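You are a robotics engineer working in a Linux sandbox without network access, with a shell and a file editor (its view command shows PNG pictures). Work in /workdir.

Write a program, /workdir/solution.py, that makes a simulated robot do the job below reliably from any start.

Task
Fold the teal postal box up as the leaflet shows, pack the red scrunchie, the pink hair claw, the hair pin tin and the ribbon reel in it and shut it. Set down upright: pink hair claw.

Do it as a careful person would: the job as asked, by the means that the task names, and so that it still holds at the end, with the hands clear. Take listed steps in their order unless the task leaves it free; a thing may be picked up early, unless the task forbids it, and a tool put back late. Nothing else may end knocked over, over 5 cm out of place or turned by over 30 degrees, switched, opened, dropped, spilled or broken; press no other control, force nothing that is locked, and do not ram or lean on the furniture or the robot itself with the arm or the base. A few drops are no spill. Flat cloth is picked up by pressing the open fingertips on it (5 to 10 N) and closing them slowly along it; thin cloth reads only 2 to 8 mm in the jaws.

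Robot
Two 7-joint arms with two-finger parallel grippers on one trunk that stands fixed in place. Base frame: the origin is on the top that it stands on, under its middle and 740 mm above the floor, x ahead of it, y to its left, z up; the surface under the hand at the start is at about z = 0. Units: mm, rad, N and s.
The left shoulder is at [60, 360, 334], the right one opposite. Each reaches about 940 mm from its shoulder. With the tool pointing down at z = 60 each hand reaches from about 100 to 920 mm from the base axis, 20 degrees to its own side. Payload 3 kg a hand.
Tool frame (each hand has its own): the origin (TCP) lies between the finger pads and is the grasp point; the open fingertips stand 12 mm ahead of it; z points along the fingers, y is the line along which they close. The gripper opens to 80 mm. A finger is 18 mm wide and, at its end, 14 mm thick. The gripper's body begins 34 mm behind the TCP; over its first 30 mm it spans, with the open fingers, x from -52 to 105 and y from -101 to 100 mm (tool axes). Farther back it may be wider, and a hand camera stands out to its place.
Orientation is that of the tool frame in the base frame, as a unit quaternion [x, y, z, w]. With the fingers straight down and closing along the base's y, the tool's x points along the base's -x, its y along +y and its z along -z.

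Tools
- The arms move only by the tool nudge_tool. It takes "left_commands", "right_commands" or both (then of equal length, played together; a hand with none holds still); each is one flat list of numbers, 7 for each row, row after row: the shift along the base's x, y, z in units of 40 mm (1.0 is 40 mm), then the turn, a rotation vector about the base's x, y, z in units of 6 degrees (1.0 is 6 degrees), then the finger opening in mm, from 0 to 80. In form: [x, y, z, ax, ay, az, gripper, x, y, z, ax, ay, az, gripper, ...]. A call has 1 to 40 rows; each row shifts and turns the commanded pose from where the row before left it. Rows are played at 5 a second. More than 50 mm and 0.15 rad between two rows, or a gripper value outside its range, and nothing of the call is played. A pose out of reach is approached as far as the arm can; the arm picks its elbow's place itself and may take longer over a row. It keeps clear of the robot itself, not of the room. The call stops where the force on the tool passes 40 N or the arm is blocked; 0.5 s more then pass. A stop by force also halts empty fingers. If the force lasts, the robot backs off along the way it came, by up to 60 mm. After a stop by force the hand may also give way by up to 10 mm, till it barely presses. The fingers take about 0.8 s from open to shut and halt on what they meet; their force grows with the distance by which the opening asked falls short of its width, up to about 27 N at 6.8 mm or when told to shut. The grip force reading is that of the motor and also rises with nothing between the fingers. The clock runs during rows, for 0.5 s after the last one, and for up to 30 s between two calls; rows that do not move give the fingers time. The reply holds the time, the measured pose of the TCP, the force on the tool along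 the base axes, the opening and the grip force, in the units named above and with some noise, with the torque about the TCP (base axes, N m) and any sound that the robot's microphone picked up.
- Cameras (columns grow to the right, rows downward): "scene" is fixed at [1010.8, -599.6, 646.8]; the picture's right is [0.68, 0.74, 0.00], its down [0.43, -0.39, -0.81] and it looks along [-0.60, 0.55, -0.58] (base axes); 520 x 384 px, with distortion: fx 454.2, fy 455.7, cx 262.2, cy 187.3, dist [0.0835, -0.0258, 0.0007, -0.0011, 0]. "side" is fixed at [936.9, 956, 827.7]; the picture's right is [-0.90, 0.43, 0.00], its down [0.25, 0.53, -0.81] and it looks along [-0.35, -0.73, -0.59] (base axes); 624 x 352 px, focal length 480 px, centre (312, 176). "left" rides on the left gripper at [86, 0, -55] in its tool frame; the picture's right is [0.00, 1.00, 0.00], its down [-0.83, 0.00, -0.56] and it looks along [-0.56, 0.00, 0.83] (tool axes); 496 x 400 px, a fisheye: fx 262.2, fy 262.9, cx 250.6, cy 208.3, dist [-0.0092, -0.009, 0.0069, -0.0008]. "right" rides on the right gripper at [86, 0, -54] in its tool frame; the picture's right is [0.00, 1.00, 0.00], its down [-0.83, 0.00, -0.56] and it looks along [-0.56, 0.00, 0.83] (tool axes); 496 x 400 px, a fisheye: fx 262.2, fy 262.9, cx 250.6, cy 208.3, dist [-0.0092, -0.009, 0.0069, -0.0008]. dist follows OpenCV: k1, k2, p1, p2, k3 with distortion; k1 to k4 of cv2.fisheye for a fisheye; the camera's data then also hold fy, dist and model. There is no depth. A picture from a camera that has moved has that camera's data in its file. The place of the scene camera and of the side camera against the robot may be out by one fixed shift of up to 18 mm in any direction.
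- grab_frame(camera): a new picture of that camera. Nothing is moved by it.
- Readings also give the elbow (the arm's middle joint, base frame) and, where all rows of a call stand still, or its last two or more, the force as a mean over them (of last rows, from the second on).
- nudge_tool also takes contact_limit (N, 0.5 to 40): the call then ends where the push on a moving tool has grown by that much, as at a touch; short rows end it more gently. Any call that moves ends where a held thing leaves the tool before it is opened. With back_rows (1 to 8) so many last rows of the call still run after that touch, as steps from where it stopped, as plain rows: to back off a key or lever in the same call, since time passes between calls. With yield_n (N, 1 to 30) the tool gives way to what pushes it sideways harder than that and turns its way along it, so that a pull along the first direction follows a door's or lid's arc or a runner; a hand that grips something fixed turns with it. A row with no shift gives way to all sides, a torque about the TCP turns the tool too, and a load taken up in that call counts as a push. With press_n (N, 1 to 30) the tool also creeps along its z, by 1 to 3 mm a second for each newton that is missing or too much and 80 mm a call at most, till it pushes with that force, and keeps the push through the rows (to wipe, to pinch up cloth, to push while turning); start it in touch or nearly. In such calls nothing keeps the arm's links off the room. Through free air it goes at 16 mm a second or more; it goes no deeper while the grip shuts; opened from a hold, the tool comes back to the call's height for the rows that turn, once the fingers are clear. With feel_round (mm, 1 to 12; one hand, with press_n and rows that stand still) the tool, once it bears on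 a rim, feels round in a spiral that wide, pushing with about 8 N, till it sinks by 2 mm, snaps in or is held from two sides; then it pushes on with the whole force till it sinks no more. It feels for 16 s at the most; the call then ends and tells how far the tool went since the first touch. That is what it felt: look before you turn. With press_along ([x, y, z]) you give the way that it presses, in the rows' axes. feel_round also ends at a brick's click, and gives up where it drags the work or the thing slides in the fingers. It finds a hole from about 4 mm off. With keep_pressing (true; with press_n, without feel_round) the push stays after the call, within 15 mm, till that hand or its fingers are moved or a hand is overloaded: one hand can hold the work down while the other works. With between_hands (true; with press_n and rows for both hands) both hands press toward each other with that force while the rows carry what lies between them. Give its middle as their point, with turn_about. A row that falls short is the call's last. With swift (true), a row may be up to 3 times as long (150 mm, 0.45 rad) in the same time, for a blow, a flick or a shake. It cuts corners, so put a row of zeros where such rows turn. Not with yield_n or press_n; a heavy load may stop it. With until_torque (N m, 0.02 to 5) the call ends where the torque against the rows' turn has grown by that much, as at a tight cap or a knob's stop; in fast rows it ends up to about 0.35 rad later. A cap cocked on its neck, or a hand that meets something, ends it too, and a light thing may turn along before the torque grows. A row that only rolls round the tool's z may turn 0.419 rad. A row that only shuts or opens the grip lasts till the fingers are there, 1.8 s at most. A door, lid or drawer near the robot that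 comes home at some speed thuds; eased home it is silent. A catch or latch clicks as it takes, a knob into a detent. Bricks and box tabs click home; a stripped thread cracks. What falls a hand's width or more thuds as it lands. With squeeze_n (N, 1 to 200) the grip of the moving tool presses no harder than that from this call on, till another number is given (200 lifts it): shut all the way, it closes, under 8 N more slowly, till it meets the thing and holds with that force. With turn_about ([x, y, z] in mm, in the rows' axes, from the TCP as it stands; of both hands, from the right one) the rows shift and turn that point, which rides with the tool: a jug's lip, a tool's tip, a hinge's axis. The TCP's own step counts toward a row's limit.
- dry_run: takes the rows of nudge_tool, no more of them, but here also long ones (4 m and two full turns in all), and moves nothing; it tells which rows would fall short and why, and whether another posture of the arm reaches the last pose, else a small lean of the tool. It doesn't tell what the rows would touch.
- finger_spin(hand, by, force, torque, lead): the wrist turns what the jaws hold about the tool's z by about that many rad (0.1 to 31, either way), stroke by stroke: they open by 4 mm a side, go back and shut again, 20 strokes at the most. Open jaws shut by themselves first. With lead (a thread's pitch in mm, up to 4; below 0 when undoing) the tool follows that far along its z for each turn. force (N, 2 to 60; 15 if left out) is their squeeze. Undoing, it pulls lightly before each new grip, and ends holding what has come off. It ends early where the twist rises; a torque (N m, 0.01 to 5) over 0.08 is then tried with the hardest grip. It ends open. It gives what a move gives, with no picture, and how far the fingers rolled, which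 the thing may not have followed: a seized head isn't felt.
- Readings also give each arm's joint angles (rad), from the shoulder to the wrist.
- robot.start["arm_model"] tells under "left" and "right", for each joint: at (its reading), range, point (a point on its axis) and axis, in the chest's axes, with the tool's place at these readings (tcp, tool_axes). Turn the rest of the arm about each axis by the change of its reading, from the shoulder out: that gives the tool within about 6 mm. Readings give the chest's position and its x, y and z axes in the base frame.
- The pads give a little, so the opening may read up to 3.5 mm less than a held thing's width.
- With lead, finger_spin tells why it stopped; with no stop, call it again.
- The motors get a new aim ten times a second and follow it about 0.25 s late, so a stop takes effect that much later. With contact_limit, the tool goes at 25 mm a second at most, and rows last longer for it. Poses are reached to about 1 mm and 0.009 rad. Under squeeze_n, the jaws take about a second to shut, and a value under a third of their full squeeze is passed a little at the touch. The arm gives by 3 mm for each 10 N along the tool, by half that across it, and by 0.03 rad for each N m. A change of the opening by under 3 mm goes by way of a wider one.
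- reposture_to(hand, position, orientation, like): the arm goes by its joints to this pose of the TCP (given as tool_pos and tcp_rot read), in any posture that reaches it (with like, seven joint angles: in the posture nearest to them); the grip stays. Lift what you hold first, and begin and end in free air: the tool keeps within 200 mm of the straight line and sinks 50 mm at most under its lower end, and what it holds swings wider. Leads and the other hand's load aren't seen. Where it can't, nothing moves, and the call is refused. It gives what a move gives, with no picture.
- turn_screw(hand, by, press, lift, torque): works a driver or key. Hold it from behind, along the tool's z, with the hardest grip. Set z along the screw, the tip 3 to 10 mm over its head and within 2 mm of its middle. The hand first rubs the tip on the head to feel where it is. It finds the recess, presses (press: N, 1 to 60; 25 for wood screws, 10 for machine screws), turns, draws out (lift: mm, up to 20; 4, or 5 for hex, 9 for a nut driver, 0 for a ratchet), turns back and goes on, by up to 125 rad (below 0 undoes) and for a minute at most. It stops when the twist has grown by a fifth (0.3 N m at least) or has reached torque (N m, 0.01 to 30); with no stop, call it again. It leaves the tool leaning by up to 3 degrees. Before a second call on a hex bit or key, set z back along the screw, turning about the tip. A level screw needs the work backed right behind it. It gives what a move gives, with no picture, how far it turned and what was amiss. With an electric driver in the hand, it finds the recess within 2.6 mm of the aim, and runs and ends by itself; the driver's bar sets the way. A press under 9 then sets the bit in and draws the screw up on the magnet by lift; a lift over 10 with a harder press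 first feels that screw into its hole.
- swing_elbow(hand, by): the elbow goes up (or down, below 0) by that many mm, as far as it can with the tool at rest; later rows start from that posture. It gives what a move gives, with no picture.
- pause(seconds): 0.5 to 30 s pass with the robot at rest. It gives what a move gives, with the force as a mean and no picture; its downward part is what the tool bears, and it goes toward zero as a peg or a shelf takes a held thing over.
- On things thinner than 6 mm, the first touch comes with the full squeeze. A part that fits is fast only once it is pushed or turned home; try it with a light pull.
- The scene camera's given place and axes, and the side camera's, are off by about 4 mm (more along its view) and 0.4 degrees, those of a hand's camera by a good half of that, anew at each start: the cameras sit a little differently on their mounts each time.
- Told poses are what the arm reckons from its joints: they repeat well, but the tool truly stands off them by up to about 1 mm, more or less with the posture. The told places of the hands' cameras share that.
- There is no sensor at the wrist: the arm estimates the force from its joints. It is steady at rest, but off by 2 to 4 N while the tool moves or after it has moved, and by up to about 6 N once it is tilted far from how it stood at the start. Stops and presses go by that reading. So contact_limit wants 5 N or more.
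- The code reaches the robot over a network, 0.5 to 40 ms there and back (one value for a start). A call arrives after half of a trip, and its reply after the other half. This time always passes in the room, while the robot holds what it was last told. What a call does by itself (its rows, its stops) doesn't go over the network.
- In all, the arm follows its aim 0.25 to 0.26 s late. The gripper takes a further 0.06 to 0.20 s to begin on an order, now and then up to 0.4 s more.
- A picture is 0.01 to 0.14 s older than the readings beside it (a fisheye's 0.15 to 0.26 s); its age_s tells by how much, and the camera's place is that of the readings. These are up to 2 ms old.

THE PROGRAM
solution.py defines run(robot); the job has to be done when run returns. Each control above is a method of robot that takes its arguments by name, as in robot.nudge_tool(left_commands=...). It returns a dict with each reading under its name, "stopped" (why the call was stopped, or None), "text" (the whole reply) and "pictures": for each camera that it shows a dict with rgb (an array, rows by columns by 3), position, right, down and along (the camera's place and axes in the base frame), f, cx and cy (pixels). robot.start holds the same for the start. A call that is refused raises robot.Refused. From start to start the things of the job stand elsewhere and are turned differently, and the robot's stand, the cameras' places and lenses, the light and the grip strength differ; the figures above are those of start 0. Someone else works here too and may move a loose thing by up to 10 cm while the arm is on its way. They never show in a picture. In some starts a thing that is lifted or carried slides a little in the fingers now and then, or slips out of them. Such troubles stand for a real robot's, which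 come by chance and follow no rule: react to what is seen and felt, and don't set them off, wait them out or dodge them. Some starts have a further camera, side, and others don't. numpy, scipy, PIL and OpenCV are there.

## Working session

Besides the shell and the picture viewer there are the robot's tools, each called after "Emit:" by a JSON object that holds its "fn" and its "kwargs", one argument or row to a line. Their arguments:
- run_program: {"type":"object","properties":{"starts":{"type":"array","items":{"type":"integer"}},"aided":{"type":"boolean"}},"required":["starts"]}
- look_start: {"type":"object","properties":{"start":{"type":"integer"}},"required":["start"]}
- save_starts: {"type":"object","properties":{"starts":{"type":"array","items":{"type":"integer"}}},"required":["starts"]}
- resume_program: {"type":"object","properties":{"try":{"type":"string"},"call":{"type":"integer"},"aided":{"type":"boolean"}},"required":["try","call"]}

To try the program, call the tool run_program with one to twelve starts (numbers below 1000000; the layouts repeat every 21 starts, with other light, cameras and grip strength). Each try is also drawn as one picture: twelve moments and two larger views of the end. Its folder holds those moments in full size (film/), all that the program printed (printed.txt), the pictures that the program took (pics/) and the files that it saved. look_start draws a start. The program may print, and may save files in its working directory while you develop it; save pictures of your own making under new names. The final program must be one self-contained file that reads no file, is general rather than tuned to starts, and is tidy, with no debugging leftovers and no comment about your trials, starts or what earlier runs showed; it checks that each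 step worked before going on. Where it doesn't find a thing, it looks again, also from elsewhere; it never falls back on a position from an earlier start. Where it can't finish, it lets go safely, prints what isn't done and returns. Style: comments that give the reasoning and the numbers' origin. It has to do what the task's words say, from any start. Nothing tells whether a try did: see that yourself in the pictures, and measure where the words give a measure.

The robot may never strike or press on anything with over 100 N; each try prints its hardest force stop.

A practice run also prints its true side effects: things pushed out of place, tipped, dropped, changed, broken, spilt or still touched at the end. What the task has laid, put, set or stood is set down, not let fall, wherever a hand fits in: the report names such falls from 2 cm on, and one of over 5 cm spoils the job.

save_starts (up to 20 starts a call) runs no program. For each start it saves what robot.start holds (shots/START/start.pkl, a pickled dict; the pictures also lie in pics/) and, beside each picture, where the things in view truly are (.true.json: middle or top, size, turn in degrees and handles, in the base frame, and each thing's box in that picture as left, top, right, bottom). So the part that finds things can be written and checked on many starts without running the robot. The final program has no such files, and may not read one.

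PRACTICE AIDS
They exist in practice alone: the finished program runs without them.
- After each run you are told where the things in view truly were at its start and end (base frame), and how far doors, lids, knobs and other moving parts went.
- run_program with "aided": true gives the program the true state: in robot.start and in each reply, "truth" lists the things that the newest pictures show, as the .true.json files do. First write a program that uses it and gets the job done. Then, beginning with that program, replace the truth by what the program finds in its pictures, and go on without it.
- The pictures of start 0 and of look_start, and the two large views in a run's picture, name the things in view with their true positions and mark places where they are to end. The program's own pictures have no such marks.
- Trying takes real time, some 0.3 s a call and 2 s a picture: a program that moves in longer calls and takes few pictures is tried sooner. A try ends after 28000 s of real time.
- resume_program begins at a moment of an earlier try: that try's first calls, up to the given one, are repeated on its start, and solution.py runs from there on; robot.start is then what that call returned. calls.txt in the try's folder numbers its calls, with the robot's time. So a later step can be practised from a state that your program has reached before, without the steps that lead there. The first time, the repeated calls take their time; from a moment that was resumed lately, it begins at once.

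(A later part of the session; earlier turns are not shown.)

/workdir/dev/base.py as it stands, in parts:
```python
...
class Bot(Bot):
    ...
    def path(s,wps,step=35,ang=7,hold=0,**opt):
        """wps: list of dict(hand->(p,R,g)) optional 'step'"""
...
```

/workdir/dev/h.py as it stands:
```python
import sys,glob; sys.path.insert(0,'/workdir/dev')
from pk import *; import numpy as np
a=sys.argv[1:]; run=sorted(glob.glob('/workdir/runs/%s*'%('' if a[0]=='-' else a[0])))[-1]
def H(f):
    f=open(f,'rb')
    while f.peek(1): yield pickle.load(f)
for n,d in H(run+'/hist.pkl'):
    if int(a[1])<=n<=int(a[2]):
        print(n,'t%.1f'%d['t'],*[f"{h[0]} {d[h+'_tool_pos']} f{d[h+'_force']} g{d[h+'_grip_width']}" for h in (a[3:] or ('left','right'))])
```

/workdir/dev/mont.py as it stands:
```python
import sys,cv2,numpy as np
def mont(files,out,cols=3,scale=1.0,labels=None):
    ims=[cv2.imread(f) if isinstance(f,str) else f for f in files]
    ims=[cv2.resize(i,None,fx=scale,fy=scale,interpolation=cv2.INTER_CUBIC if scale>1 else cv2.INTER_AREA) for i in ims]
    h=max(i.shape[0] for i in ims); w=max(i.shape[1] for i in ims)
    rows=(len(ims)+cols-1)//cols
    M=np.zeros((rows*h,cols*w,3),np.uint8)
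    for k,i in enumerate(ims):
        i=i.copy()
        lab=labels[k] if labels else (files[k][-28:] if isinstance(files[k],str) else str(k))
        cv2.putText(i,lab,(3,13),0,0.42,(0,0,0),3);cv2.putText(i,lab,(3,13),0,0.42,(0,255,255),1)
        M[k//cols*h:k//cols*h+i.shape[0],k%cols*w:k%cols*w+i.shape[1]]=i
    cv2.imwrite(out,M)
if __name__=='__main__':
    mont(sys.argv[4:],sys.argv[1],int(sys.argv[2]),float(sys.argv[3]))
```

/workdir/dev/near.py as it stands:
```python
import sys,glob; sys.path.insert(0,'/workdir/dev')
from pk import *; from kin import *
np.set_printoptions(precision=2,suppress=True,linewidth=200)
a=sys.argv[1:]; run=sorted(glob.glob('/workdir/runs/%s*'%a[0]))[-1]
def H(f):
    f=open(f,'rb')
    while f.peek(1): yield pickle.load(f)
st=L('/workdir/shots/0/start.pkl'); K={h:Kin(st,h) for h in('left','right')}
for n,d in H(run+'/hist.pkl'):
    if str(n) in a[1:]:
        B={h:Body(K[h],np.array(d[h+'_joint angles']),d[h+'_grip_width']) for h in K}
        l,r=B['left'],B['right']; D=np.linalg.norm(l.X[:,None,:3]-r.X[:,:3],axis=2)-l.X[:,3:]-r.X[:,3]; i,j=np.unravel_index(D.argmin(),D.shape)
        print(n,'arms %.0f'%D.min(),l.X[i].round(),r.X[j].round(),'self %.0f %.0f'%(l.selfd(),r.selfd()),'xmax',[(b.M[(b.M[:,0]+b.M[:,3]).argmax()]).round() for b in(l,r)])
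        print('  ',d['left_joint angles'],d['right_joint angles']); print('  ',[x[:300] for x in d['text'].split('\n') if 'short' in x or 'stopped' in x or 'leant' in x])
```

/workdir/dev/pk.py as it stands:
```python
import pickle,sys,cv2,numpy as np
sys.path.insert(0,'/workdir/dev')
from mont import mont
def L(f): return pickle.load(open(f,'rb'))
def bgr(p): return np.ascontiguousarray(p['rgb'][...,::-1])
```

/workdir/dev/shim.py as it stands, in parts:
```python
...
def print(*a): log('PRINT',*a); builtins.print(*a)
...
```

Emit:
{"fn": "run_program", "kwargs": {
  "starts": [29,40,6,13,10,14],
  "aided": true
}}

```text
start 29: the program ran to its end; ended at 762 s after 373 calls; force stops 0; side effects: none; picture: runs/088_start29/film.png
truly, at the start (base frame, mm): teal postal box middle [536.0, 65.0, 2.0], turned -48.0 degrees; red scrunchie middle [340.0, -91.0, 14.0], its own corners [[344.0, -119.0, 14.0], [368.0, -91.0, 13.0], [336.0, -62.0, 13.0], [312.0, -87.0, 14.0]], 70% lying open; teal postal box inside top [537.0, 66.0, 3.0], turned -48.0 degrees; pink hair claw middle [282.0, -149.0, 19.0], turned 45.0 degrees; hair pin tin middle [219.0, -86.0, 14.0], turned 45.0 degrees; ribbon reel middle [276.0, -28.0, 15.0], turned 45.0 degrees; teal postal box left back ear middle [549.0, 232.0, 2.0], turned to 0.0 degrees (shut 90.0, open 0.0); teal postal box back wall middle [626.0, 146.0, 2.0], turned to -0.0 degrees (shut 90.0, open 0.0); teal postal box left lid wing middle [645.0, 305.0, 2.0], turned to 0.0 degrees (shut 90.0, open 0.0); teal postal box lid middle [713.0, 223.0, 2.0], turned to 0.0 degrees (shut 90.0, open 0.0); teal postal box left side middle [459.0, 152.0, 2.0], turned to 0.0 degrees (shut 90.0, open 0.0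); teal postal box right back ear middle [703.0, 59.0, 2.0], turned to 0.0 degrees (shut 90.0, open 0.0); teal postal box right front ear middle [522.0, -103.0, 2.0], turned to -0.0 degrees (shut 90.0, open 0.0); teal postal box right lid wing middle [786.0, 146.0, 2.0], turned to 0.0 degrees (shut 90.0, open 0.0); teal postal box lid flap middle [796.0, 297.0, 2.0], turned to 0.0 degrees (shut 90.0, open 0.0); teal postal box right side middle [613.0, -21.0, 2.0], turned to -0.0 degrees (shut 90.0, open 0.0)
truly, at the end (base frame, mm): teal postal box middle [528.0, 57.0, 2.0], turned -8.0 degrees; red scrunchie middle [559.0, 7.0, 12.0], its own corners [[577.0, -15.0, 13.0], [582.0, 21.0, 13.0], [539.0, 30.0, 12.0], [533.0, -3.0, 13.0]], 73% lying open; teal postal box inside top [528.0, 59.0, 3.0], turned -8.0 degrees; pink hair claw middle [488.0, 23.0, 18.0], turned 37.0 degrees; hair pin tin middle [568.0, 85.0, 13.0], turned 7.0 degrees; ribbon reel middle [498.0, 97.0, 14.0], turned 85.0 degrees; teal postal box lid flap middle [543.0, 160.0, 240.0], turned to 21.3 degrees (shut 90.0, open 0.0); teal postal box lid middle [545.0, 176.0, 130.0], turned to 44.7 degrees (shut 90.0, open 0.0); teal postal box right lid wing middle [628.0, 145.0, 132.0], turned to 92.7 degrees (shut 90.0, open 0.0); teal postal box left lid wing middle [458.0, 169.0, 132.0], turned to 94.9 degrees (shut 90.0, open 0.0); teal postal box wall top middle [515.0, -35.0, 51.0], turned to 89.1 degrees (shut 90.0, open 0.0); teal postal box front wall middle [514.0, -39.0, 26.0], turned to 89.4 degrees (shut 90.0, open 0.0); teal postal box inner wall middle [515.0, -32.0, 27.0], turned to 90.1 degrees (shut 90.0, open 0.0); teal postal box right front ear middle [577.0, -44.0, 26.0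], turned to 89.6 degrees (shut 90.0, open 0.0); teal postal box left front ear middle [453.0, -27.0, 26.0], turned to 89.6 degrees (shut 90.0, open 0.0); teal postal box right side middle [619.0, 44.0, 26.0], turned to 89.3 degrees (shut 90.0, open 0.0)
truly, parts that move: teal postal box left back ear turns from 90 (shut) to 0 (open) degrees: 0 at the start, -9.5 to 162.2 on the way, 89.3 at the end; teal postal box back wall turns from 90 (shut) to 0 (open) degrees: -0 at the start, -1.3 to 81.2 on the way, 50.1 at the end; teal postal box left lid wing turns from 90 (shut) to 0 (open) degrees: 0 at the start, 0 to 159.2 on the way, 94.9 at the end; teal postal box lid turns from 90 (shut) to 0 (open) degrees: 0 at the start, 0 to 77.3 on the way, 44.7 at the end; teal postal box left side turns from 90 (shut) to 0 (open) degrees: 0 at the start, 0 to 139.8 on the way, 90.9 at the end; teal postal box right back ear turns from 90 (shut) to 0 (open) degrees: 0 at the start, -12.5 to 161.8 on the way, 88.9 at the end; teal postal box right front ear turns from 90 (shut) to 0 (open) degrees: -0 at the start, -12.5 to 148.3 on the way, 89.6 at the end; teal postal box right lid wing turns from 90 (shut) to 0 (open) degrees: 0 at the start, 0 to 156.2 on the way, 92.7 at the end
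shutting the lid: stopped in row 2 (right hand): the arm was blocked (hand on something outside); the commanded pose is now the measured one
FAILED the box was lost from sight

start 40: the program ran to its end; ended at 755 s after 345 calls; force stops 2, the hardest at 40 N; side effects: none; picture: runs/088_start40/film.png
truly, at the start (base frame, mm): teal postal box middle [490.0, -102.0, 2.0], turned 48.0 degrees; red scrunchie middle [670.0, -343.0, 14.0], its own corners [[698.0, -348.0, 14.0], [678.0, -317.0, 13.0], [641.0, -339.0, 13.0], [657.0, -369.0, 14.0]], 73% lying open; teal postal box inside top [489.0, -101.0, 3.0], turned 48.0 degrees; pink hair claw middle [708.0, -416.0, 19.0], turned 118.0 degrees; hair pin tin middle [628.0, -458.0, 14.0], turned 118.0 degrees; ribbon reel middle [590.0, -385.0, 15.0], turned 118.0 degrees; order tray middle [649.0, -401.0, 6.0], turned 118.0 degrees; teal postal box right side middle [567.0, -16.0, 2.0], turned to 0.0 degrees (shut 90.0, open 0.0); teal postal box left front ear middle [504.0, -270.0, 2.0], turned to -0.0 degrees (shut 90.0, open 0.0); teal postal box right front ear middle [658.0, -98.0, 2.0], turned to -0.0 degrees (shut 90.0, open 0.0); teal postal box front wall middle [580.0, -183.0, 2.0], turned to -0.0 degrees (shut 90.0, open 0.0); teal postal box wall top middle [601.0, -202.0, 2.0], turned to -0.0 degrees (shut 90.0, open 0.0); teal postal box right back ear middle [477.0, 65.0, 2.0], turned to 0.0 degrees (shut 90.0, open 0.0); teal postal box back wall middle [400.0, -21.0, 2.0], turned to -0.0 degrees (shut 90.0, open 0.0); teal postal box inner wall middle [621.0, -220.0, 2.0], turned to 0.0 degrees (shut 90.0, open 0.0); teal postal box left side middle [412.0, -189.0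, 2.0], turned to 0.0 degrees (shut 90.0, open 0.0)
truly, at the end (base frame, mm): teal postal box middle [614.0, -187.0, 2.0], turned 45.0 degrees; red scrunchie middle [672.0, -346.0, 14.0], its own corners [[700.0, -350.0, 14.0], [681.0, -319.0, 13.0], [643.0, -342.0, 13.0], [659.0, -371.0, 14.0]], 73% lying open; teal postal box inside top [613.0, -186.0, 3.0], turned 45.0 degrees; pink hair claw middle [709.0, -417.0, 19.0], turned 117.0 degrees; hair pin tin middle [629.0, -459.0, 14.0], turned 117.0 degrees; ribbon reel middle [591.0, -386.0, 15.0], turned 117.0 degrees; teal postal box left lid wing middle [384.0, -76.0, 21.0], turned to 94.7 degrees (shut 90.0, open 0.0); teal postal box lid middle [447.0, -18.0, 2.0], turned to -0.0 degrees (shut 90.0, open 0.0); order tray middle [650.0, -402.0, 6.0], turned 117.0 degrees; teal postal box wall top middle [680.0, -253.0, 52.0], turned to 73.8 degrees (shut 90.0, open 0.0); teal postal box left front ear middle [635.0, -297.0, 26.0], turned to 89.6 degrees (shut 90.0, open 0.0); teal postal box left back ear middle [505.0, -168.0, 26.0], turned to 95.5 degrees (shut 90.0, open 0.0); teal postal box front wall middle [682.0, -256.0, 26.0], turned to 89.7 degrees (shut 90.0, open 0.0); teal postal box inner wall middle [677.0, -251.0, 28.0], turned to 105.1 degrees (shut 90.0, open 0.0); teal postal box lid flap middle [380.0, 49.0, 21.0], turned to 78.9 degrees (shut 90.0, open 0.0); teal postal box back wall middle [529.0, -101.0, 2.0], turned to 0.0 degrees (shut 90.0, open 0.0)
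truly, parts that move: teal postal box right side turns from 90 (shut) to 0 (open) degrees: 0 at the start, 0 to 142.3 on the way, 88.8 at the end; teal postal box left front ear turns from 90 (shut) to 0 (open) degrees: -0 at the start, -8.7 to 146.1 on the way, 89.6 at the end; teal postal box right front ear turns from 90 (shut) to 0 (open) degrees: -0 at the start, -5.2 to 147.4 on the way, 89.6 at the end; teal postal box front wall turns from 90 (shut) to 0 (open) degrees: -0 at the start, -3.8 to 90.6 on the way, 89.7 at the end; teal postal box wall top turns from 90 (shut) to 0 (open) degrees: -0 at the start, -0.1 to 89 on the way, 73.8 at the end; teal postal box right back ear turns from 90 (shut) to 0 (open) degrees: 0 at the start, -17.2 to 147.1 on the way, 84.3 at the end; teal postal box back wall turns from 90 (shut) to 0 (open) degrees: -0 at the start, -0.5 to 1.1 on the way, 0 at the end; teal postal box inner wall turns from 90 (shut) to 0 (open) degrees: 0 at the start, 0 to 127.6 on the way, 105.1 at the end
raising the back wall: the arm can: row 1 (row 1: the arm would meet the other arm; short by 11.0 mm and 0.0 rad)
raising the back wall: the arm can: row 1 (row 1: the arm would meet the other arm; short by 11.0 mm and 0.0 rad)
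raising the back wall: the arm can: row 1 (row 1: the arm would meet the other arm; short by 9.0 mm and 0.0 rad)
raising the back wall: the arm can: row 1 (row 1: the arm would meet the other arm; short by 10.0 mm and 0.0 rad)
raising the back wall: the arm can: row 1 (row 1: the arm would meet the other arm; short by 7.0 mm and 0.0 rad)
raising the back wall: the arm can: row 1 (row 1: the arm would meet the other arm; short by 6.0 mm and 0.0 rad)
raising the back wall: the arm can: row 1 (row 1: the arm would meet the other arm; short by 12.0 mm and 0.0 rad)
raising the back wall: the arm can: row 1 (row 1: the arm would meet the other arm; short by 14.0 mm and 0.0 rad)
FAILED raising the back wall did not work

start 6: the program ran to its end; ended at 905 s after 477 calls; force stops 12, the hardest at 60 N; side effects: none; picture: runs/088_start6/film.png
truly, at the start (base frame, mm): teal postal box middle [65.0, -174.0, 2.0], turned -175.0 degrees; red scrunchie middle [98.0, 132.0, 14.0], its own corners [[76.0, 148.0, 14.0], [79.0, 112.0, 13.0], [122.0, 114.0, 13.0], [121.0, 148.0, 14.0]], 72% lying open; teal postal box inside top [66.0, -176.0, 3.0], turned -175.0 degrees; pink hair claw middle [98.0, 214.0, 19.0], turned -90.0 degrees; hair pin tin middle [188.0, 214.0, 14.0], turned -90.0 degrees; ribbon reel middle [188.0, 132.0, 15.0], turned -90.0 degrees; box leaflet middle [408.0, -185.0, 133.0], turned -81.0 degrees
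truly, at the end (base frame, mm): teal postal box middle [509.0, -64.0, 2.0], turned 144.0 degrees; red scrunchie middle [91.0, 133.0, 14.0], its own corners [[68.0, 149.0, 14.0], [71.0, 112.0, 14.0], [115.0, 116.0, 13.0], [113.0, 150.0, 14.0]], 71% lying open; teal postal box inside top [508.0, -65.0, 3.0], turned 144.0 degrees; pink hair claw middle [89.0, 215.0, 19.0], turned -89.0 degrees; hair pin tin middle [499.0, 20.0, 13.0], turned -98.0 degrees; ribbon reel middle [425.0, 16.0, 11.0], turned -148.0 degrees; teal postal box wall top middle [564.0, 12.0, 50.0], turned to 95.0 degrees (shut 90.0, open 0.0); teal postal box right front ear middle [514.0, 49.0, 26.0], turned to 89.6 degrees (shut 90.0, open 0.0); teal postal box inner wall middle [562.0, 9.0, 26.0], turned to 84.8 degrees (shut 90.0, open 0.0); teal postal box front wall middle [566.0, 15.0, 26.0], turned to 89.5 degrees (shut 90.0, open 0.0); teal postal box right side middle [435.0, -10.0, 26.0], turned to 89.8 degrees (shut 90.0, open 0.0); teal postal box left front ear middle [614.0, -24.0, 26.0], turned to 89.6 degrees (shut 90.0, open 0.0); teal postal box left side middle [583.0, -117.0, 26.0], turned to 90.4 degrees (shut 90.0, open 0.0); teal postal box right back ear middle [404.0, -100.0, 26.0], turned to 94.5 degrees (shut 90.0, open 0.0); teal postal box left back ear middle [507.0, -175.0, 26.0], turned to 92.8 degrees (shut 90.0, open 0.0); teal postal box back wall middle [441.0, -158.0, 16.0], turned to 34.7 degrees (shut 90.0, open 0.0)
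truly, parts that move: teal postal box left side turns from 90 (shut) to 0 (open) degrees: 0 at the start, -0.2 to 141 on the way, 90.4 at the end; teal postal box left back ear turns from 90 (shut) to 0 (open) degrees: 0 at the start, -13.4 to 162.2 on the way, 92.8 at the end; teal postal box left front ear turns from 90 (shut) to 0 (open) degrees: -0 at the start, -13.4 to 147.2 on the way, 89.6 at the end; teal postal box left lid wing turns from 90 (shut) to 0 (open) degrees: 0 at the start, 0 to 156 on the way, 92.9 at the end; teal postal box back wall turns from 90 (shut) to 0 (open) degrees: -0 at the start, -1.1 to 40.9 on the way, 34.7 at the end; teal postal box front wall turns from 90 (shut) to 0 (open) degrees: -0 at the start, -0.1 to 90.6 on the way, 89.5 at the end; teal postal box wall top turns from 90 (shut) to 0 (open) degrees: -0 at the start, -0.3 to 98.5 on the way, 95 at the end; teal postal box inner wall turns from 90 (shut) to 0 (open) degrees: 0 at the start, 0 to 111.8 on the way, 84.8 at the end
moving the flat box into reach: stopped in row 9 (right hand): the force on the tool passed its limit at 40 N (the readings are from after the stop); the commanded pose is now the measured one
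raising the near side: stopped in row 11 (left hand): the force on the tool passed its limit at 40 N (the readings are from after the stop); the commanded pose is now the measured one
packing the ribbon reel: stopped in row 19 (right hand): the held thing left the tool; the commanded pose is now the measured one
packing the hair pin tin: stopped in row 24 (right hand): the force on the tool passed its limit at 43 N (the readings are from after the stop); the commanded pose is now the measured one
packing the hair pin tin: stopped in row 3 (right hand): the force on the tool passed its limit at 60 N (the readings are from after the stop); the commanded pose is now the measured one
packing the hair pin tin: stopped in row 3 (right hand): the force on the tool passed its limit at 55 N (the readings are from after the stop); the commanded pose is now the measured one
packing the hair pin tin: stopped in row 3 (right hand): the force on the tool passed its limit at 48 N (the readings are from after the stop); the commanded pose is now the measured one
packing the hair pin tin: stopped in row 3 (right hand): the force on the tool passed its limit at 40 N (the readings are from after the stop); the commanded pose is now the measured one
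packing the hair pin tin: stopped in row 3 (right hand): the force on the tool passed its limit at 40 N (the readings are from after the stop); the commanded pose is now the measured one
packing the hair pin tin: stopped in row 4 (right hand): the force on the tool passed its limit at 51 N (the readings are from after the stop); the commanded pose is now the measured one
packing the hair pin tin: stopped in row 3 (right hand): the force on the tool passed its limit at 48 N (the readings are from after the stop); the commanded pose is now the measured one
FAILED the hair pin tin could not be packed

start 13: the program ran to its end; ended at 854 s after 429 calls; force stops 1, the hardest at 40 N; side effects: none; picture: runs/088_start13/film.png
truly, at the start (base frame, mm): teal postal box middle [537.0, 45.0, 2.0], turned -7.0 degrees; red scrunchie middle [489.0, -246.0, 14.0], its own corners [[508.0, -266.0, 14.0], [511.0, -230.0, 13.0], [468.0, -225.0, 13.0], [463.0, -259.0, 14.0]], 69% lying open; teal postal box inside top [537.0, 46.0, 3.0], turned -7.0 degrees; pink hair claw middle [476.0, -327.0, 19.0], turned 81.0 degrees; hair pin tin middle [387.0, -313.0, 14.0], turned 81.0 degrees; ribbon reel middle [400.0, -232.0, 15.0], turned 81.0 degrees; teal postal box right front ear middle [636.0, -92.0, 2.0], turned to -0.0 degrees (shut 90.0, open 0.0); teal postal box right side middle [652.0, 30.0, 2.0], turned to -0.0 degrees (shut 90.0, open 0.0); teal postal box front wall middle [521.0, -76.0, 2.0], turned to -0.0 degrees (shut 90.0, open 0.0); teal postal box wall top middle [517.0, -103.0, 2.0], turned to -0.0 degrees (shut 90.0, open 0.0); teal postal box inner wall middle [514.0, -130.0, 2.0], turned to 0.0 degrees (shut 90.0, open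 0.0); order tray middle [438.0, -280.0, 6.0], turned 81.0 degrees; teal postal box left front ear middle [406.0, -62.0, 2.0], turned to -0.0 degrees (shut 90.0, open 0.0); teal postal box left side middle [421.0, 60.0, 2.0], turned to 0.0 degrees (shut 90.0, open 0.0); teal postal box right back ear middle [667.0, 149.0, 2.0], turned to 0.0 degrees (shut 90.0, open 0.0); teal postal box back wall middle [552.0, 165.0, 2.0], turned to -0.0 degrees (shut 90.0, open 0.0)
truly, at the end (base frame, mm): teal postal box middle [529.0, -27.0, 2.0], turned -4.0 degrees; red scrunchie middle [563.0, -72.0, 12.0], its own corners [[585.0, -55.0, 13.0], [549.0, -48.0, 12.0], [540.0, -91.0, 12.0], [573.0, -98.0, 12.0]], 72% lying open; teal postal box inside top [529.0, -25.0, 3.0], turned -4.0 degrees; pink hair claw middle [489.0, -65.0, 18.0], turned 41.0 degrees; hair pin tin middle [566.0, 4.0, 13.0], turned 84.0 degrees; ribbon reel middle [494.0, 11.0, 14.0], turned 176.0 degrees; teal postal box lid middle [530.0, -20.0, 47.0], turned to 94.4 degrees (shut 90.0, open 0.0); teal postal box wall top middle [522.0, -120.0, 51.0], turned to 88.9 degrees (shut 90.0, open 0.0); teal postal box left lid wing middle [444.0, -16.0, 28.0], turned to 94.7 degrees (shut 90.0, open 0.0); teal postal box inner wall middle [523.0, -116.0, 27.0], turned to 90.2 degrees (shut 90.0, open 0.0); teal postal box right lid wing middle [616.0, -28.0, 28.0], turned to 91.5 degrees (shut 90.0, open 0.0); teal postal box lid flap middle [523.0, -112.0, 24.0], turned to 85.4 degrees (shut 90.0, open 0.0); teal postal box front wall middle [522.0, -123.0, 26.0], turned to 89.4 degrees (shut 90.0, open 0.0); teal postal box left side middle [438.0, -20.0, 26.0], turned to 90.6 degrees (shut 90.0,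 open 0.0); teal postal box right side middle [620.0, -33.0, 26.0], turned to 90.2 degrees (shut 90.0, open 0.0); teal postal box back wall middle [536.0, 71.0, 26.0], turned to 87.7 degrees (shut 90.0, open 0.0)
truly, parts that move: teal postal box right front ear turns from 90 (shut) to 0 (open) degrees: -0 at the start, -13.5 to 147.7 on the way, 89.6 at the end; teal postal box right side turns from 90 (shut) to 0 (open) degrees: -0 at the start, -0 to 141 on the way, 90.2 at the end; teal postal box front wall turns from 90 (shut) to 0 (open) degrees: -0 at the start, -0.1 to 90.6 on the way, 89.4 at the end; teal postal box wall top turns from 90 (shut) to 0 (open) degrees: -0 at the start, -0.3 to 98.2 on the way, 88.9 at the end; teal postal box inner wall turns from 90 (shut) to 0 (open) degrees: 0 at the start, 0 to 104.2 on the way, 90.2 at the end; teal postal box left front ear turns from 90 (shut) to 0 (open) degrees: -0 at the start, -0.7 to 147.9 on the way, 89.6 at the end; teal postal box left side turns from 90 (shut) to 0 (open) degrees: 0 at the start, 0 to 138.8 on the way, 90.6 at the end; teal postal box right back ear turns from 90 (shut) to 0 (open) degrees: 0 at the start, -13.5 to 162.6 on the way, 90.6 at the end
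folding the near wing: the box is not where it was
folding the near wing: the arm can: row 2 (row 2: the arm would meet the other arm; short by 22.0 mm and 0.017 rad)
folding the near wing: the arm can: row 2 (row 2: the arm would meet the other arm; short by 8.0 mm and 0.0 rad)
folding the near wing: the arm can: row 1 (row 1: the arm would meet the other arm; short by 33.0 mm and 0.035 rad)

start 10: the program ran to its end; ended at 1006 s after 486 calls; force stops 4, the hardest at 40 N; side effects: none; picture: runs/088_start10/film.png
truly, at the start (base frame, mm): teal postal box middle [173.0, -111.0, 2.0], turned -165.0 degrees; red scrunchie middle [118.0, 146.0, 14.0], its own corners [[93.0, 159.0, 14.0], [101.0, 123.0, 13.0], [144.0, 132.0, 13.0], [138.0, 166.0, 14.0]], 71% lying open; teal postal box inside top [174.0, -113.0, 3.0], turned -165.0 degrees; pink hair claw middle [105.0, 227.0, 19.0], turned -81.0 degrees; hair pin tin middle [194.0, 240.0, 14.0], turned -81.0 degrees; ribbon reel middle [207.0, 159.0, 15.0], turned -81.0 degrees; box leaflet middle [445.0, -103.0, 133.0], turned -79.0 degrees; teal postal box left side middle [286.0, -82.0, 2.0], turned to 0.0 degrees (shut 90.0, open 0.0); teal postal box left back ear middle [316.0, -199.0, 2.0], turned to 0.0 degrees (shut 90.0, open 0.0)
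truly, at the end (base frame, mm): teal postal box middle [164.0, -102.0, 2.0], turned 180.0 degrees; red scrunchie middle [200.0, -60.0, 12.0], its own corners [[219.0, -39.0, 13.0], [182.0, -39.0, 13.0], [181.0, -83.0, 12.0], [215.0, -84.0, 13.0]], 71% lying open; teal postal box inside top [164.0, -104.0, 3.0], turned 180.0 degrees; pink hair claw middle [129.0, -60.0, 18.0], turned -45.0 degrees; hair pin tin middle [203.0, -137.0, 13.0], turned -84.0 degrees; ribbon reel middle [127.0, -134.0, 14.0], turned -171.0 degrees; box leaflet middle [444.0, -99.0, 133.0], turned -78.0 degrees
truly, parts that move: teal postal box left side turns from 90 (shut) to 0 (open) degrees: 0 at the start, -0.1 to 142.1 on the way, 89.7 at the end; teal postal box left back ear turns from 90 (shut) to 0 (open) degrees: 0 at the start, -16.7 to 162.3 on the way, 91.4 at the end; teal postal box left lid wing turns from 90 (shut) to 0 (open) degrees: 0 at the start, 0 to 156.6 on the way, 93.3 at the end; teal postal box left front ear turns from 90 (shut) to 0 (open) degrees: -0 at the start, -16.8 to 147.2 on the way, 89.6 at the end; teal postal box lid flap turns from 90 (shut) to 0 (open) degrees: 0 at the start, 0 to 136.1 on the way, 85.6 at the end; teal postal box back wall turns from 90 (shut) to 0 (open) degrees: -0 at the start, -0.6 to 87.9 on the way, 87.8 at the end; teal postal box lid turns from 90 (shut) to 0 (open) degrees: 0 at the start, -0.8 to 94.3 on the way, 94.2 at the end; teal postal box front wall turns from 90 (shut) to 0 (open) degrees: -0 at the start, -0.1 to 90.6 on the way, 89.4 at the end
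raising the near side: the board has slid away

start 14: the program ran to its end; ended at 877 s after 435 calls; force stops 3, the hardest at 40 N; side effects: none; picture: runs/088_start14/film.png
truly, at the start (base frame, mm): teal postal box middle [496.0, 85.0, 2.0], turned 2.0 degrees; red scrunchie middle [487.0, -220.0, 14.0], its own corners [[510.0, -236.0, 14.0], [506.0, -200.0, 13.0], [462.0, -204.0, 13.0], [464.0, -237.0, 14.0]], 73% lying open; teal postal box inside top [496.0, 87.0, 3.0], turned 2.0 degrees; pink hair claw middle [489.0, -302.0, 19.0], turned 92.0 degrees; hair pin tin middle [399.0, -305.0, 14.0], turned 92.0 degrees; ribbon reel middle [397.0, -223.0, 15.0], turned 92.0 degrees; teal postal box right side middle [612.0, 88.0, 2.0], turned to 0.0 degrees (shut 90.0, open 0.0); teal postal box right front ear middle [615.0, -34.0, 2.0], turned to -0.0 degrees (shut 90.0, open 0.0); teal postal box front wall middle [499.0, -36.0, 2.0], turned to -0.0 degrees (shut 90.0, open 0.0); teal postal box right back ear middle [608.0, 209.0, 2.0], turned to 0.0 degrees (shut 90.0, open 0.0); teal postal box wall top middle [500.0, -64.0, 2.0], turned to -0.0 degrees (shut 90.0, open 0.0); teal postal box inner wall middle [500.0, -91.0, 2.0], turned to 0.0 degrees (shut 90.0, open 0.0); teal postal box back wall middle [492.0, 206.0, 2.0], turned to -0.0 degrees (shut 90.0, open 0.0); order tray middle [443.0, -263.0, 6.0], turned 92.0 degrees; teal postal box left side middle [379.0, 82.0, 2.0], turned to 0.0 degrees (shut 90.0, open 0.0); teal postal box left front ear middle [383.0, -40.0, 2.0], turned to -0.0 degrees (shut 90.0, open 0.0)
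truly, at the end (base frame, mm): teal postal box middle [552.0, 6.0, 2.0], turned 7.0 degrees; red scrunchie middle [596.0, -34.0, 12.0], its own corners [[610.0, -10.0, 13.0], [574.0, -16.0, 12.0], [581.0, -59.0, 12.0], [615.0, -55.0, 12.0]], 73% lying open; teal postal box inside top [552.0, 8.0, 3.0], turned 7.0 degrees; pink hair claw middle [521.0, -38.0, 18.0], turned 52.0 degrees; hair pin tin middle [583.0, 43.0, 13.0], turned 89.0 degrees; ribbon reel middle [512.0, 35.0, 14.0], turned 180.0 degrees; teal postal box lid middle [551.0, 13.0, 48.0], turned to 93.8 degrees (shut 90.0, open 0.0); teal postal box wall top middle [563.0, -87.0, 51.0], turned to 88.6 degrees (shut 90.0, open 0.0); teal postal box left lid wing middle [467.0, 0.0, 28.0], turned to 94.5 degrees (shut 90.0, open 0.0); teal postal box right lid wing middle [638.0, 21.0, 28.0], turned to 90.6 degrees (shut 90.0, open 0.0); teal postal box inner wall middle [562.0, -83.0, 27.0], turned to 90.6 degrees (shut 90.0, open 0.0); teal postal box lid flap middle [562.0, -78.0, 25.0], turned to 86.0 degrees (shut 90.0, open 0.0); teal postal box front wall middle [563.0, -90.0, 26.0], turned to 89.4 degrees (shut 90.0, open 0.0); teal postal box left side middle [461.0, -4.0, 26.0], turned to 90.4 degrees (shut 90.0, open 0.0); teal postal box right side middle [643.0, 17.0, 26.0], turned to 89.7 degrees (shut 90.0, open 0.0); teal postal box back wall middle [540.0, 103.0, 26.0], turned to 88.0 degrees (shut 90.0, open 0.0)
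truly, parts that move: teal postal box right side turns from 90 (shut) to 0 (open) degrees: 0 at the start, 0 to 142.5 on the way, 89.7 at the end; teal postal box right front ear turns from 90 (shut) to 0 (open) degrees: -0 at the start, -17.7 to 147.6 on the way, 89.6 at the end; teal postal box front wall turns from 90 (shut) to 0 (open) degrees: -0 at the start, -0.1 to 90.6 on the way, 89.4 at the end; teal postal box right back ear turns from 90 (shut) to 0 (open) degrees: 0 at the start, -17.7 to 163.4 on the way, 93 at the end; teal postal box wall top turns from 90 (shut) to 0 (open) degrees: -0 at the start, -0.3 to 97.5 on the way, 88.6 at the end; teal postal box inner wall turns from 90 (shut) to 0 (open) degrees: 0 at the start, 0 to 110.1 on the way, 90.6 at the end; teal postal box back wall turns from 90 (shut) to 0 (open) degrees: -0 at the start, -1.1 to 88 on the way, 88 at the end; teal postal box left side turns from 90 (shut) to 0 (open) degrees: 0 at the start, 0 to 139 on the way, 90.4 at the end
folding the near wing: the box is not where it was
folding the near wing: stopped in row 2 (right hand): the force on the tool passed its limit at 40 N (the readings are from after the stop); the commanded pose is now the measured one
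```

```bash
cd /workdir; sh dev/brief 088_start29; sh dev/brief 088_start40 | head -12;  sh dev/brief 088_start6 | head -30; sh dev/brief 088_start13 | head -14;  sh dev/brief 088_start14 | head -12
```

```text
== 088_start29
l13:blank  @558,120 g27:side 0/0 g44:side 36/37 l51:side 83/84 @556,122 g55:side 0/-0 g72:side 31/29 l79:side 83/83 @559,123 g82: l95:ear 84/79 ear 84/79 @561,122 g98: l113:ear 91/86 ear 84/86 @560,122 g116: g133:inner 11/14 
TXT 155 heard: click, click
l171:tow  @461,13 g175:wing 0/0 g192:wing 26/26 l201:wing 95/95 @463,16 g205:wing 0/1 g217:wing 22/20 
#226 t475 look:fold_wing 0.75 box 459 12 -41.4 err 2.0 -6.1 0.4 wing 97/93
g229:flap 2/0 g241:flap 22/20 
#250 t526 look:fold_flap 0.84 box 460 15 -42.0 err 0.6 -5.2 -0.2 flap 73/79
l270:back 36/41 @460,13 l275:tow  @524,35 l277:back 35/39 @525,35 282:reel 286:reel 296:reel 300:tin 304:tin 314:tin 319:scrun 323:scrun 333:scrun 337:claw 341:claw 351:claw l353:back 37/39 @525,36 
STOP 360 stopped in row 16 (left hand): the arm was blocked (hand on something outside)
STOP 361 stopped in row 3 (left hand): the arm was blocked (hand on something outside)
STOP 362 stopped in row 2 (right hand): the arm was blocked (hand on something outside)
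#368 t756 look:insist 0.45 box 525 36 -8.6 err -0.4 -21.5 -0.4  BAD
#370 t758 look:insist 0.45 box 525 36 -8.6 err -0.4 -21.5 -0.4  BAD
#372 t762 look:insist 0.37 box 525 36 -8.6 err -0.3 -21.7 -0.4  BAD
PRINT FAILED the box was lost from sight
#373 t762 end real 984 box 528 57 -8.2 LS91 RS89 LFE90 RFE90 LBE89 RBE89 FW89 WT89 IW90 BW50 LID45 LW95 RW93 FL21 |F 18 -291 244.9 f -1 1 1 g80 |K 0 18 331.7 f
== 088_start40
l13:blank  @487,-58 g27:side 0/0 g44:side 36/37 l51:side 84/84 @485,-60 g55:side 0/-0 g72:side 31/29 l80:side 83/82 @486,-62 g83: 
STOP 92 stopped in row 6 (left hand): the force on the tool passed its limit at 40 N
l98:ear 84/79 ear 88/78 @486,-63 g101: 
STOP 111 stopped in row 6 (right hand): the force on the tool passed its limit at 40 N
l118:ear 88/85 ear 96/86 @483,-63 g121: g138:inner 18/20 
TXT 163 heard: click, click
l174:tow  @600,-171 g178:wing 0/1 g195:wing 26/25 l204:wing 95/95 @601,-170 g208:wing 0/1 g220:wing 21/21 l230:wing 97/94 @601,-171 g233:flap 2/0 g245:flap 18/16 l254:flap 78/79 @605,-173 
TXT 258 left hand row 10 (row 10: the arm would meet the other arm; short by 6.0 mm and 0.0 rad)
TXT 259 left hand row 1 (row 1: the arm would meet the other arm; short by 11.0 mm and 0.0 rad)
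PRINT raising the back wall: the arm can: row 1 (row 1: the arm would meet the other arm; short by 11.0 mm and 0.0 rad)
TXT 260 left hand row 4 (row 4: the arm would meet the other arm; short by 7.0 mm and 0.0 rad)
== 088_start6
STOP 34 stopped in row 9 (right hand): the force on the tool passed its limit at 40 N
l38:nsist  @472,-51 l45:blank  @477,-52 g60:side 0/0 
STOP 70 stopped in row 2 (right hand): the force on the tool passed its limit at 40 N
#79 t155 glance:raise_side 0.83 box 468 -46 -178.5 err -6.0 -3.7 -0.2 side 31/35
l86:side 83/84 @473,-48 g90:side 0/-0 
STOP 99 stopped in row 7 (left hand): the force on the tool passed its limit at 40 N
STOP 106 stopped in row 11 (left hand): the force on the tool passed its limit at 40 N
l111:nsist  @491,-49 g115:side 17/15 g132:side 35/34 l140:side 81/82 @492,-51 g143: l156:ear 83/79 ear 84/79 @492,-49 g159: l174:ear 91/85 ear 84/86 @490,-52 g177: g194:inner 11/7 
STOP 209 stopped in row 6 (left hand): the held thing left the tool
TXT 217 heard: click, click
l230:tow  @483,32 g234:wing 0/0 g251:wing 27/27 l261:wing 94/95 @482,30 g265:wing 0/2 g282:wing 32/32 l291:wing 98/93 @481,30 g294:flap 3/0 g306:flap 23/19 l316:flap 78/79 @481,26 l336:back 38/41 @482,28 
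#338 t758 look:all_packed 0.84 box 483 30 -179.5 err 0.1 -5.2 -0.1 back 36/41
342:reel 346:reel 
STOP 351 stopped in row 19 (right hand): the held thing left the tool
#365 t793 ribbon reel [364.2  36.4] moved 93 err [-0.8 -1.6] z 11.0 tilt 0
369:reel 379:reel 
#383 t818 hair pin tin [176.1 218.6] moved 12 err [-2.9  1.6] z 14.0 tilt 0
387:tin 
STOP 392 stopped in row 24 (right hand): the force on the tool passed its limit at 43 N
397:tin 401:tin 
STOP 404 stopped in row 3 (right hand): the force on the tool passed its limit at 60 N
409:tin 413:tin 
STOP 416 stopped in row 3 (right hand): the force on the tool passed its limit at 55 N
#421 t857 hair pin tin [513.6   5.9] moved 10 err [-0.4  0.9] z 13.0 tilt 0
425:tin 
STOP 428 stopped in row 3 (right hand): the force on the tool passed its limit at 48 N
433:tin 437:tin 
STOP 439 stopped in row 3 (right hand): the force on the tool passed its limit at 40 N
444:tin 448:tin 
== 088_start13
l13:blank  @530,50 g28:side 0/0 g45:side 36/38 l52:side 84/84 @529,52 g56:side 0/0 g73:side 30/28 l80:side 83/82 @531,53 g83: l96:ear 83/79 ear 88/79 @532,54 g99: l114:ear 84/86 ear 84/86 @531,52 g117: g134:inner 11/9 
TXT 154 heard: click, click
l170:tow  @525,-30 g174:wing 0/0 
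STOP 184 stopped in row 1 (left hand): the force on the tool passed its limit at 40 N
#188 t398 glance:fold_over 0.47 box 528 -25 -2.9 err -0.9 2.3 0.4 wing 24/1 BAD
PRINT folding the near wing: the box is not where it was
l193:nsist  @530,-29 
TXT 195 right hand row 2 (row 2: the arm would meet the other arm; short by 22.0 mm and 0.017 rad)
PRINT folding the near wing: the arm can: row 2 (row 2: the arm would meet the other arm; short by 22.0 mm and 0.017 rad)
l200:nsist  @530,-29 
TXT 202 right hand row 2 (row 2: the arm would meet the other arm; short by 8.0 mm and 0.0 rad)
PRINT folding the near wing: the arm can: row 2 (row 2: the arm would meet the other arm; short by 8.0 mm and 0.0 rad)
TXT 204 right hand row 2 (row 2: the arm would meet the other arm; short by 4.0 mm and 0.0 rad)
== 088_start14
l13:blank  @530,79 g27:side 0/0 
#44 t78 glance:raise_side 0.78 box 523 70 4.6 err -6.4 -4.9 0.2 side 35/37
l51:side 84/85 @528,75 g55:side 0/0 g72:side 29/27 l79:side 83/82 @530,78 g82: l95:ear 84/79 ear 84/79 @529,77 g98: l113:ear 91/86 ear 84/86 @529,78 g116: g133:inner 11/6 
TXT 158 heard: click, click
l171:tow  @543,-0 g175:wing 0/0 
STOP 185 stopped in row 1 (left hand): the force on the tool passed its limit at 40 N
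g189:wing 0/0 l193:wing 0/0 @545,3 g197:wing 0/0 
STOP 207 stopped in row 1 (left hand): the force on the tool passed its limit at 40 N
g211:wing 0/0 l214:wing 0/0 @549,3 
#218 t449 glance:fold_wing 0.46 box 549 3 6.9 err 1.0 0.9 0.3 wing 0/0 BAD
PRINT folding the near wing: the box is not where it was
```

View /workdir/runs/088_start29/film.png

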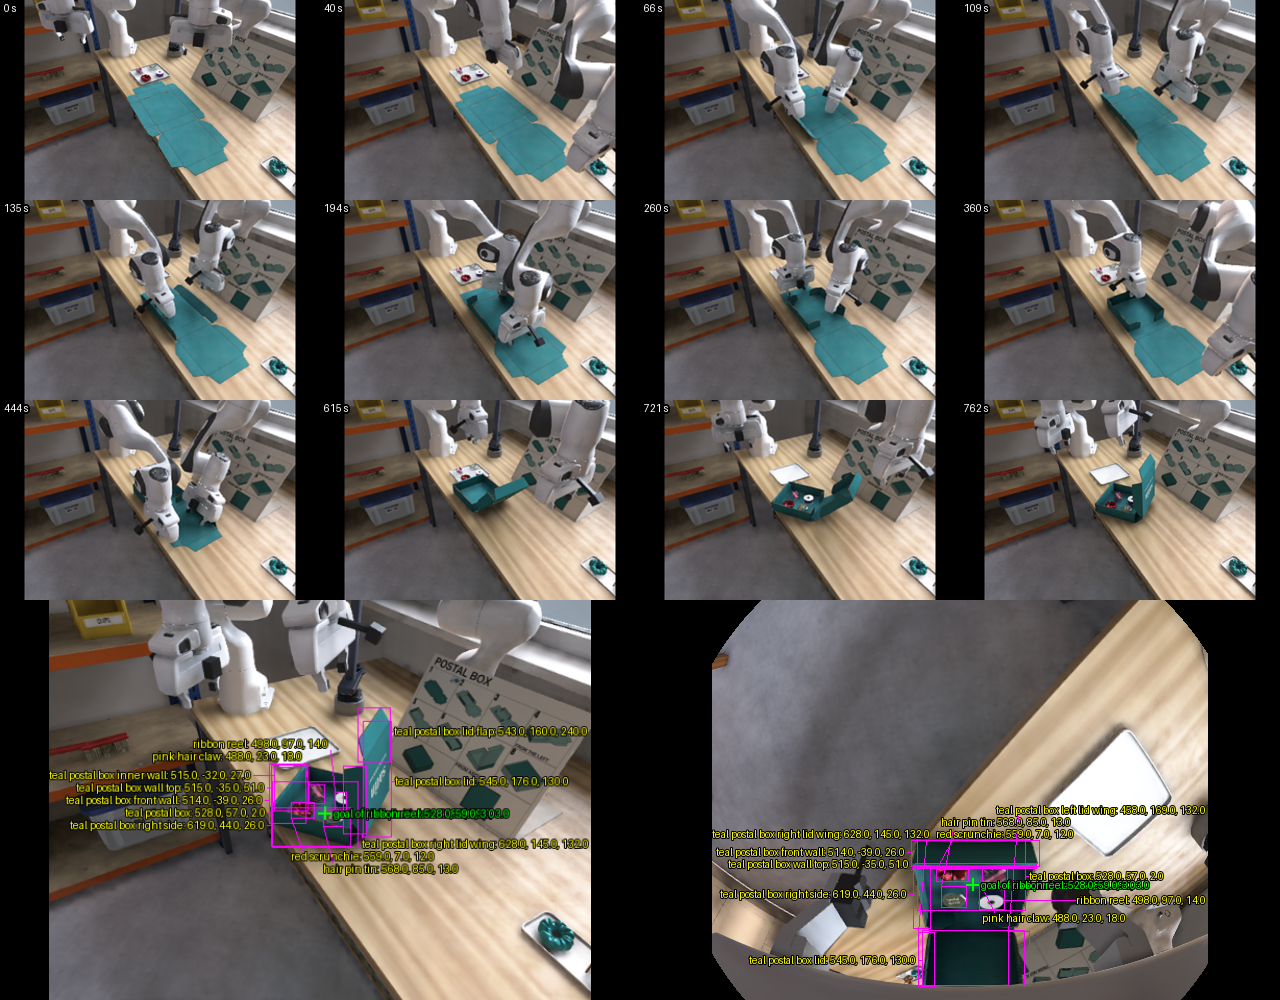

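```bash
cd /workdir && python3 dev/h.py 088_start29 355 366 | cut -c1-150; python3 dev/near.py 088_start29 360; cat > tmp/t.py <<'E'
import sys,glob; sys.path.insert(0,'/workdir/dev')
from pk import *
for r,n in (('088_start29',353),('087_start8',354),('087_start19',366),('087_start11',419)):
    f=glob.glob('runs/%s/s%d*.pkl'%(r,n))[0]; T=L(f)[1]; print(r,[(k,T[k]['now']) for k in('back wall','lid','lid flap','left lid wing','right lid wing')])
E
python3 tmp/t.py; sed -n 355,362p runs/088_start29/calls.txt | cut -c1-200; python3 dev/h.py 087_start11 423 430 | cut -c1-150
```

```text
355 t723.4 l [598.8, 398.9, 257.2] f[2.0, 0.5, 1.1] g80.0 r [505.4, -89.2, 100.1] f[-1.7, 1.1, -1.2] g59.6
356 t725.1 l [598.8, 398.7, 257.2] f[1.5, -0.4, -0.5] g80.0 r [507.1, -76.9, 47.9] f[-2.6, -0.3, 0.5] g59.6
357 t727.4 l [578.7, 391.3, 259.9] f[0.7, -1.9, -1.5] g60.0 r [507.3, -76.8, 48.1] f[-2.5, -0.2, 0.6] g59.6
358 t733.3 l [530.9, 75.9, 203.4] f[1.1, -2.7, -1.8] g60.0 r [507.3, -76.9, 48.1] f[-2.0, -0.4, 0.6] g59.6
359 t736.8 l [519.0, -2.7, 99.9] f[0.7, -0.8, 2.6] g60.0 r [507.3, -76.8, 48.1] f[-2.8, -0.6, 0.6] g59.6
360 t741.4 l [518.8, -2.3, 99.7] f[1.3, -1.5, 0.2] g60.0 r [509.3, -66.7, 69.9] f[-1.7, 1.6, -0.1] g59.6
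361 t742.4 l [518.7, -2.1, 100.0] f[1.3, -1.1, -0.4] g60.0 r [509.1, -63.9, 69.6] f[-1.9, 0.0, 0.2] g59.6
362 t743.3 l [518.7, -2.1, 100.0] f[0.9, -1.3, 0.1] g60.0 r [509.6, -63.5, 69.6] f[-1.4, 0.5, 0.2] g59.5
363 t744.4 l [518.5, -2.0, 114.3] f[-0.1, -2.9, -2.3] g74.0 r [509.6, -63.2, 69.7] f[-1.4, 1.1, 0.8] g59.6
364 t745.9 l [518.8, -1.6, 115.2] f[1.1, 2.1, 1.3] g74.0 r [509.2, -63.6, 115.5] f[-2.7, -3.1, -1.1] g73.6
365 t747.6 l [534.9, 107.4, 114.3] f[0.1, -1.6, -0.2] g73.9 r [493.2, -171.1, 115.6] f[0.7, 2.2, -0.8] g73.6
366 t751.3 l [599.6, 398.9, 256.8] f[-0.2, -0.2, 0.9] g74.0 r [530.9, 76.9, 263.6] f[0.4, 1.1, -0.3] g79.6
360 arms 9 [437.  11. 321.  58.] [ 420. -108.  284.   58.] self 333 269 xmax [array([627.,  41., 191.,   0.]), array([609., -84., 110.,   0.])]
   [0.489, 0.445, 0.161, 2.169, 0.625, 0.435, -1.649] [-0.438, 0.717, 0.951, 2.417, 0.531, -0.044, -1.672]
   ['stopped in row 16 (left hand): the arm was blocked (hand on something outside); the commanded pose is now the measured one']
088_start29 [('back wall', 39.0), ('lid', 9.2), ('lid flap', 79.0), ('left lid wing', 94.9), ('right lid wing', 93.0)]
087_start8 [('back wall', 40.8), ('lid', 10.3), ('lid flap', 80.0), ('left lid wing', 93.9), ('right lid wing', 92.4)]
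087_start19 [('back wall', 40.8), ('lid', 10.3), ('lid flap', 79.8), ('left lid wing', 93.5), ('right lid wing', 92.8)]
087_start11 [('back wall', 40.8), ('lid', 9.8), ('lid flap', 80.0), ('left lid wing', 94.7), ('right lid wing', 91.8)]
355 723.4 s nudge_tool
356 725.1 s nudge_tool
357 727.4 s nudge_tool
358 733.3 s nudge_tool
359 736.8 s nudge_tool
360 741.4 s nudge_tool
361 742.4 s nudge_tool
362 743.3 s nudge_tool
423 t868.6 l [511.8, 326.6, 259.7] f[1.0, -1.3, 1.0] g59.6 r [535.5, -145.8, 48.3] f[-0.6, -0.2, 0.4] g60.1
424 t874.5 l [528.5, 7.8, 203.3] f[-1.1, 1.6, 1.4] g59.6 r [535.6, -146.0, 48.4] f[-1.8, -2.0, -0.3] g60.1
425 t878.0 l [532.1, -72.2, 99.8] f[-0.6, 1.0, 3.3] g59.6 r [535.5, -145.8, 48.4] f[0.0, -1.0, 1.4] g60.1
426 t881.8 l [532.1, -72.0, 100.0] f[-0.5, 0.7, 2.2] g59.6 r [534.6, -127.7, 70.9] f[0.3, -2.7, 0.3] g60.1
427 t883.5 l [532.1, -75.0, 89.4] f[0.2, 0.5, 2.5] g59.6 r [534.6, -127.8, 71.0] f[0.5, -2.9, 0.7] g60.1
428 t884.8 l [532.1, -74.8, 89.5] f[-0.3, 0.0, 2.3] g59.6 r [536.5, -167.1, 70.6] f[-1.7, -0.3, 0.5] g60.1
429 t886.7 l [532.0, -77.3, 68.8] f[2.2, -0.5, 2.1] g59.6 r [536.5, -167.5, 70.5] f[-1.8, -0.7, 0.1] g60.1
430 t889.5 l [532.5, -78.5, 60.8] f[-0.6, 0.6, 13.2] g59.4 r [536.5, -167.5, 70.7] f[-1.8, -0.9, 0.7] g60.1
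```

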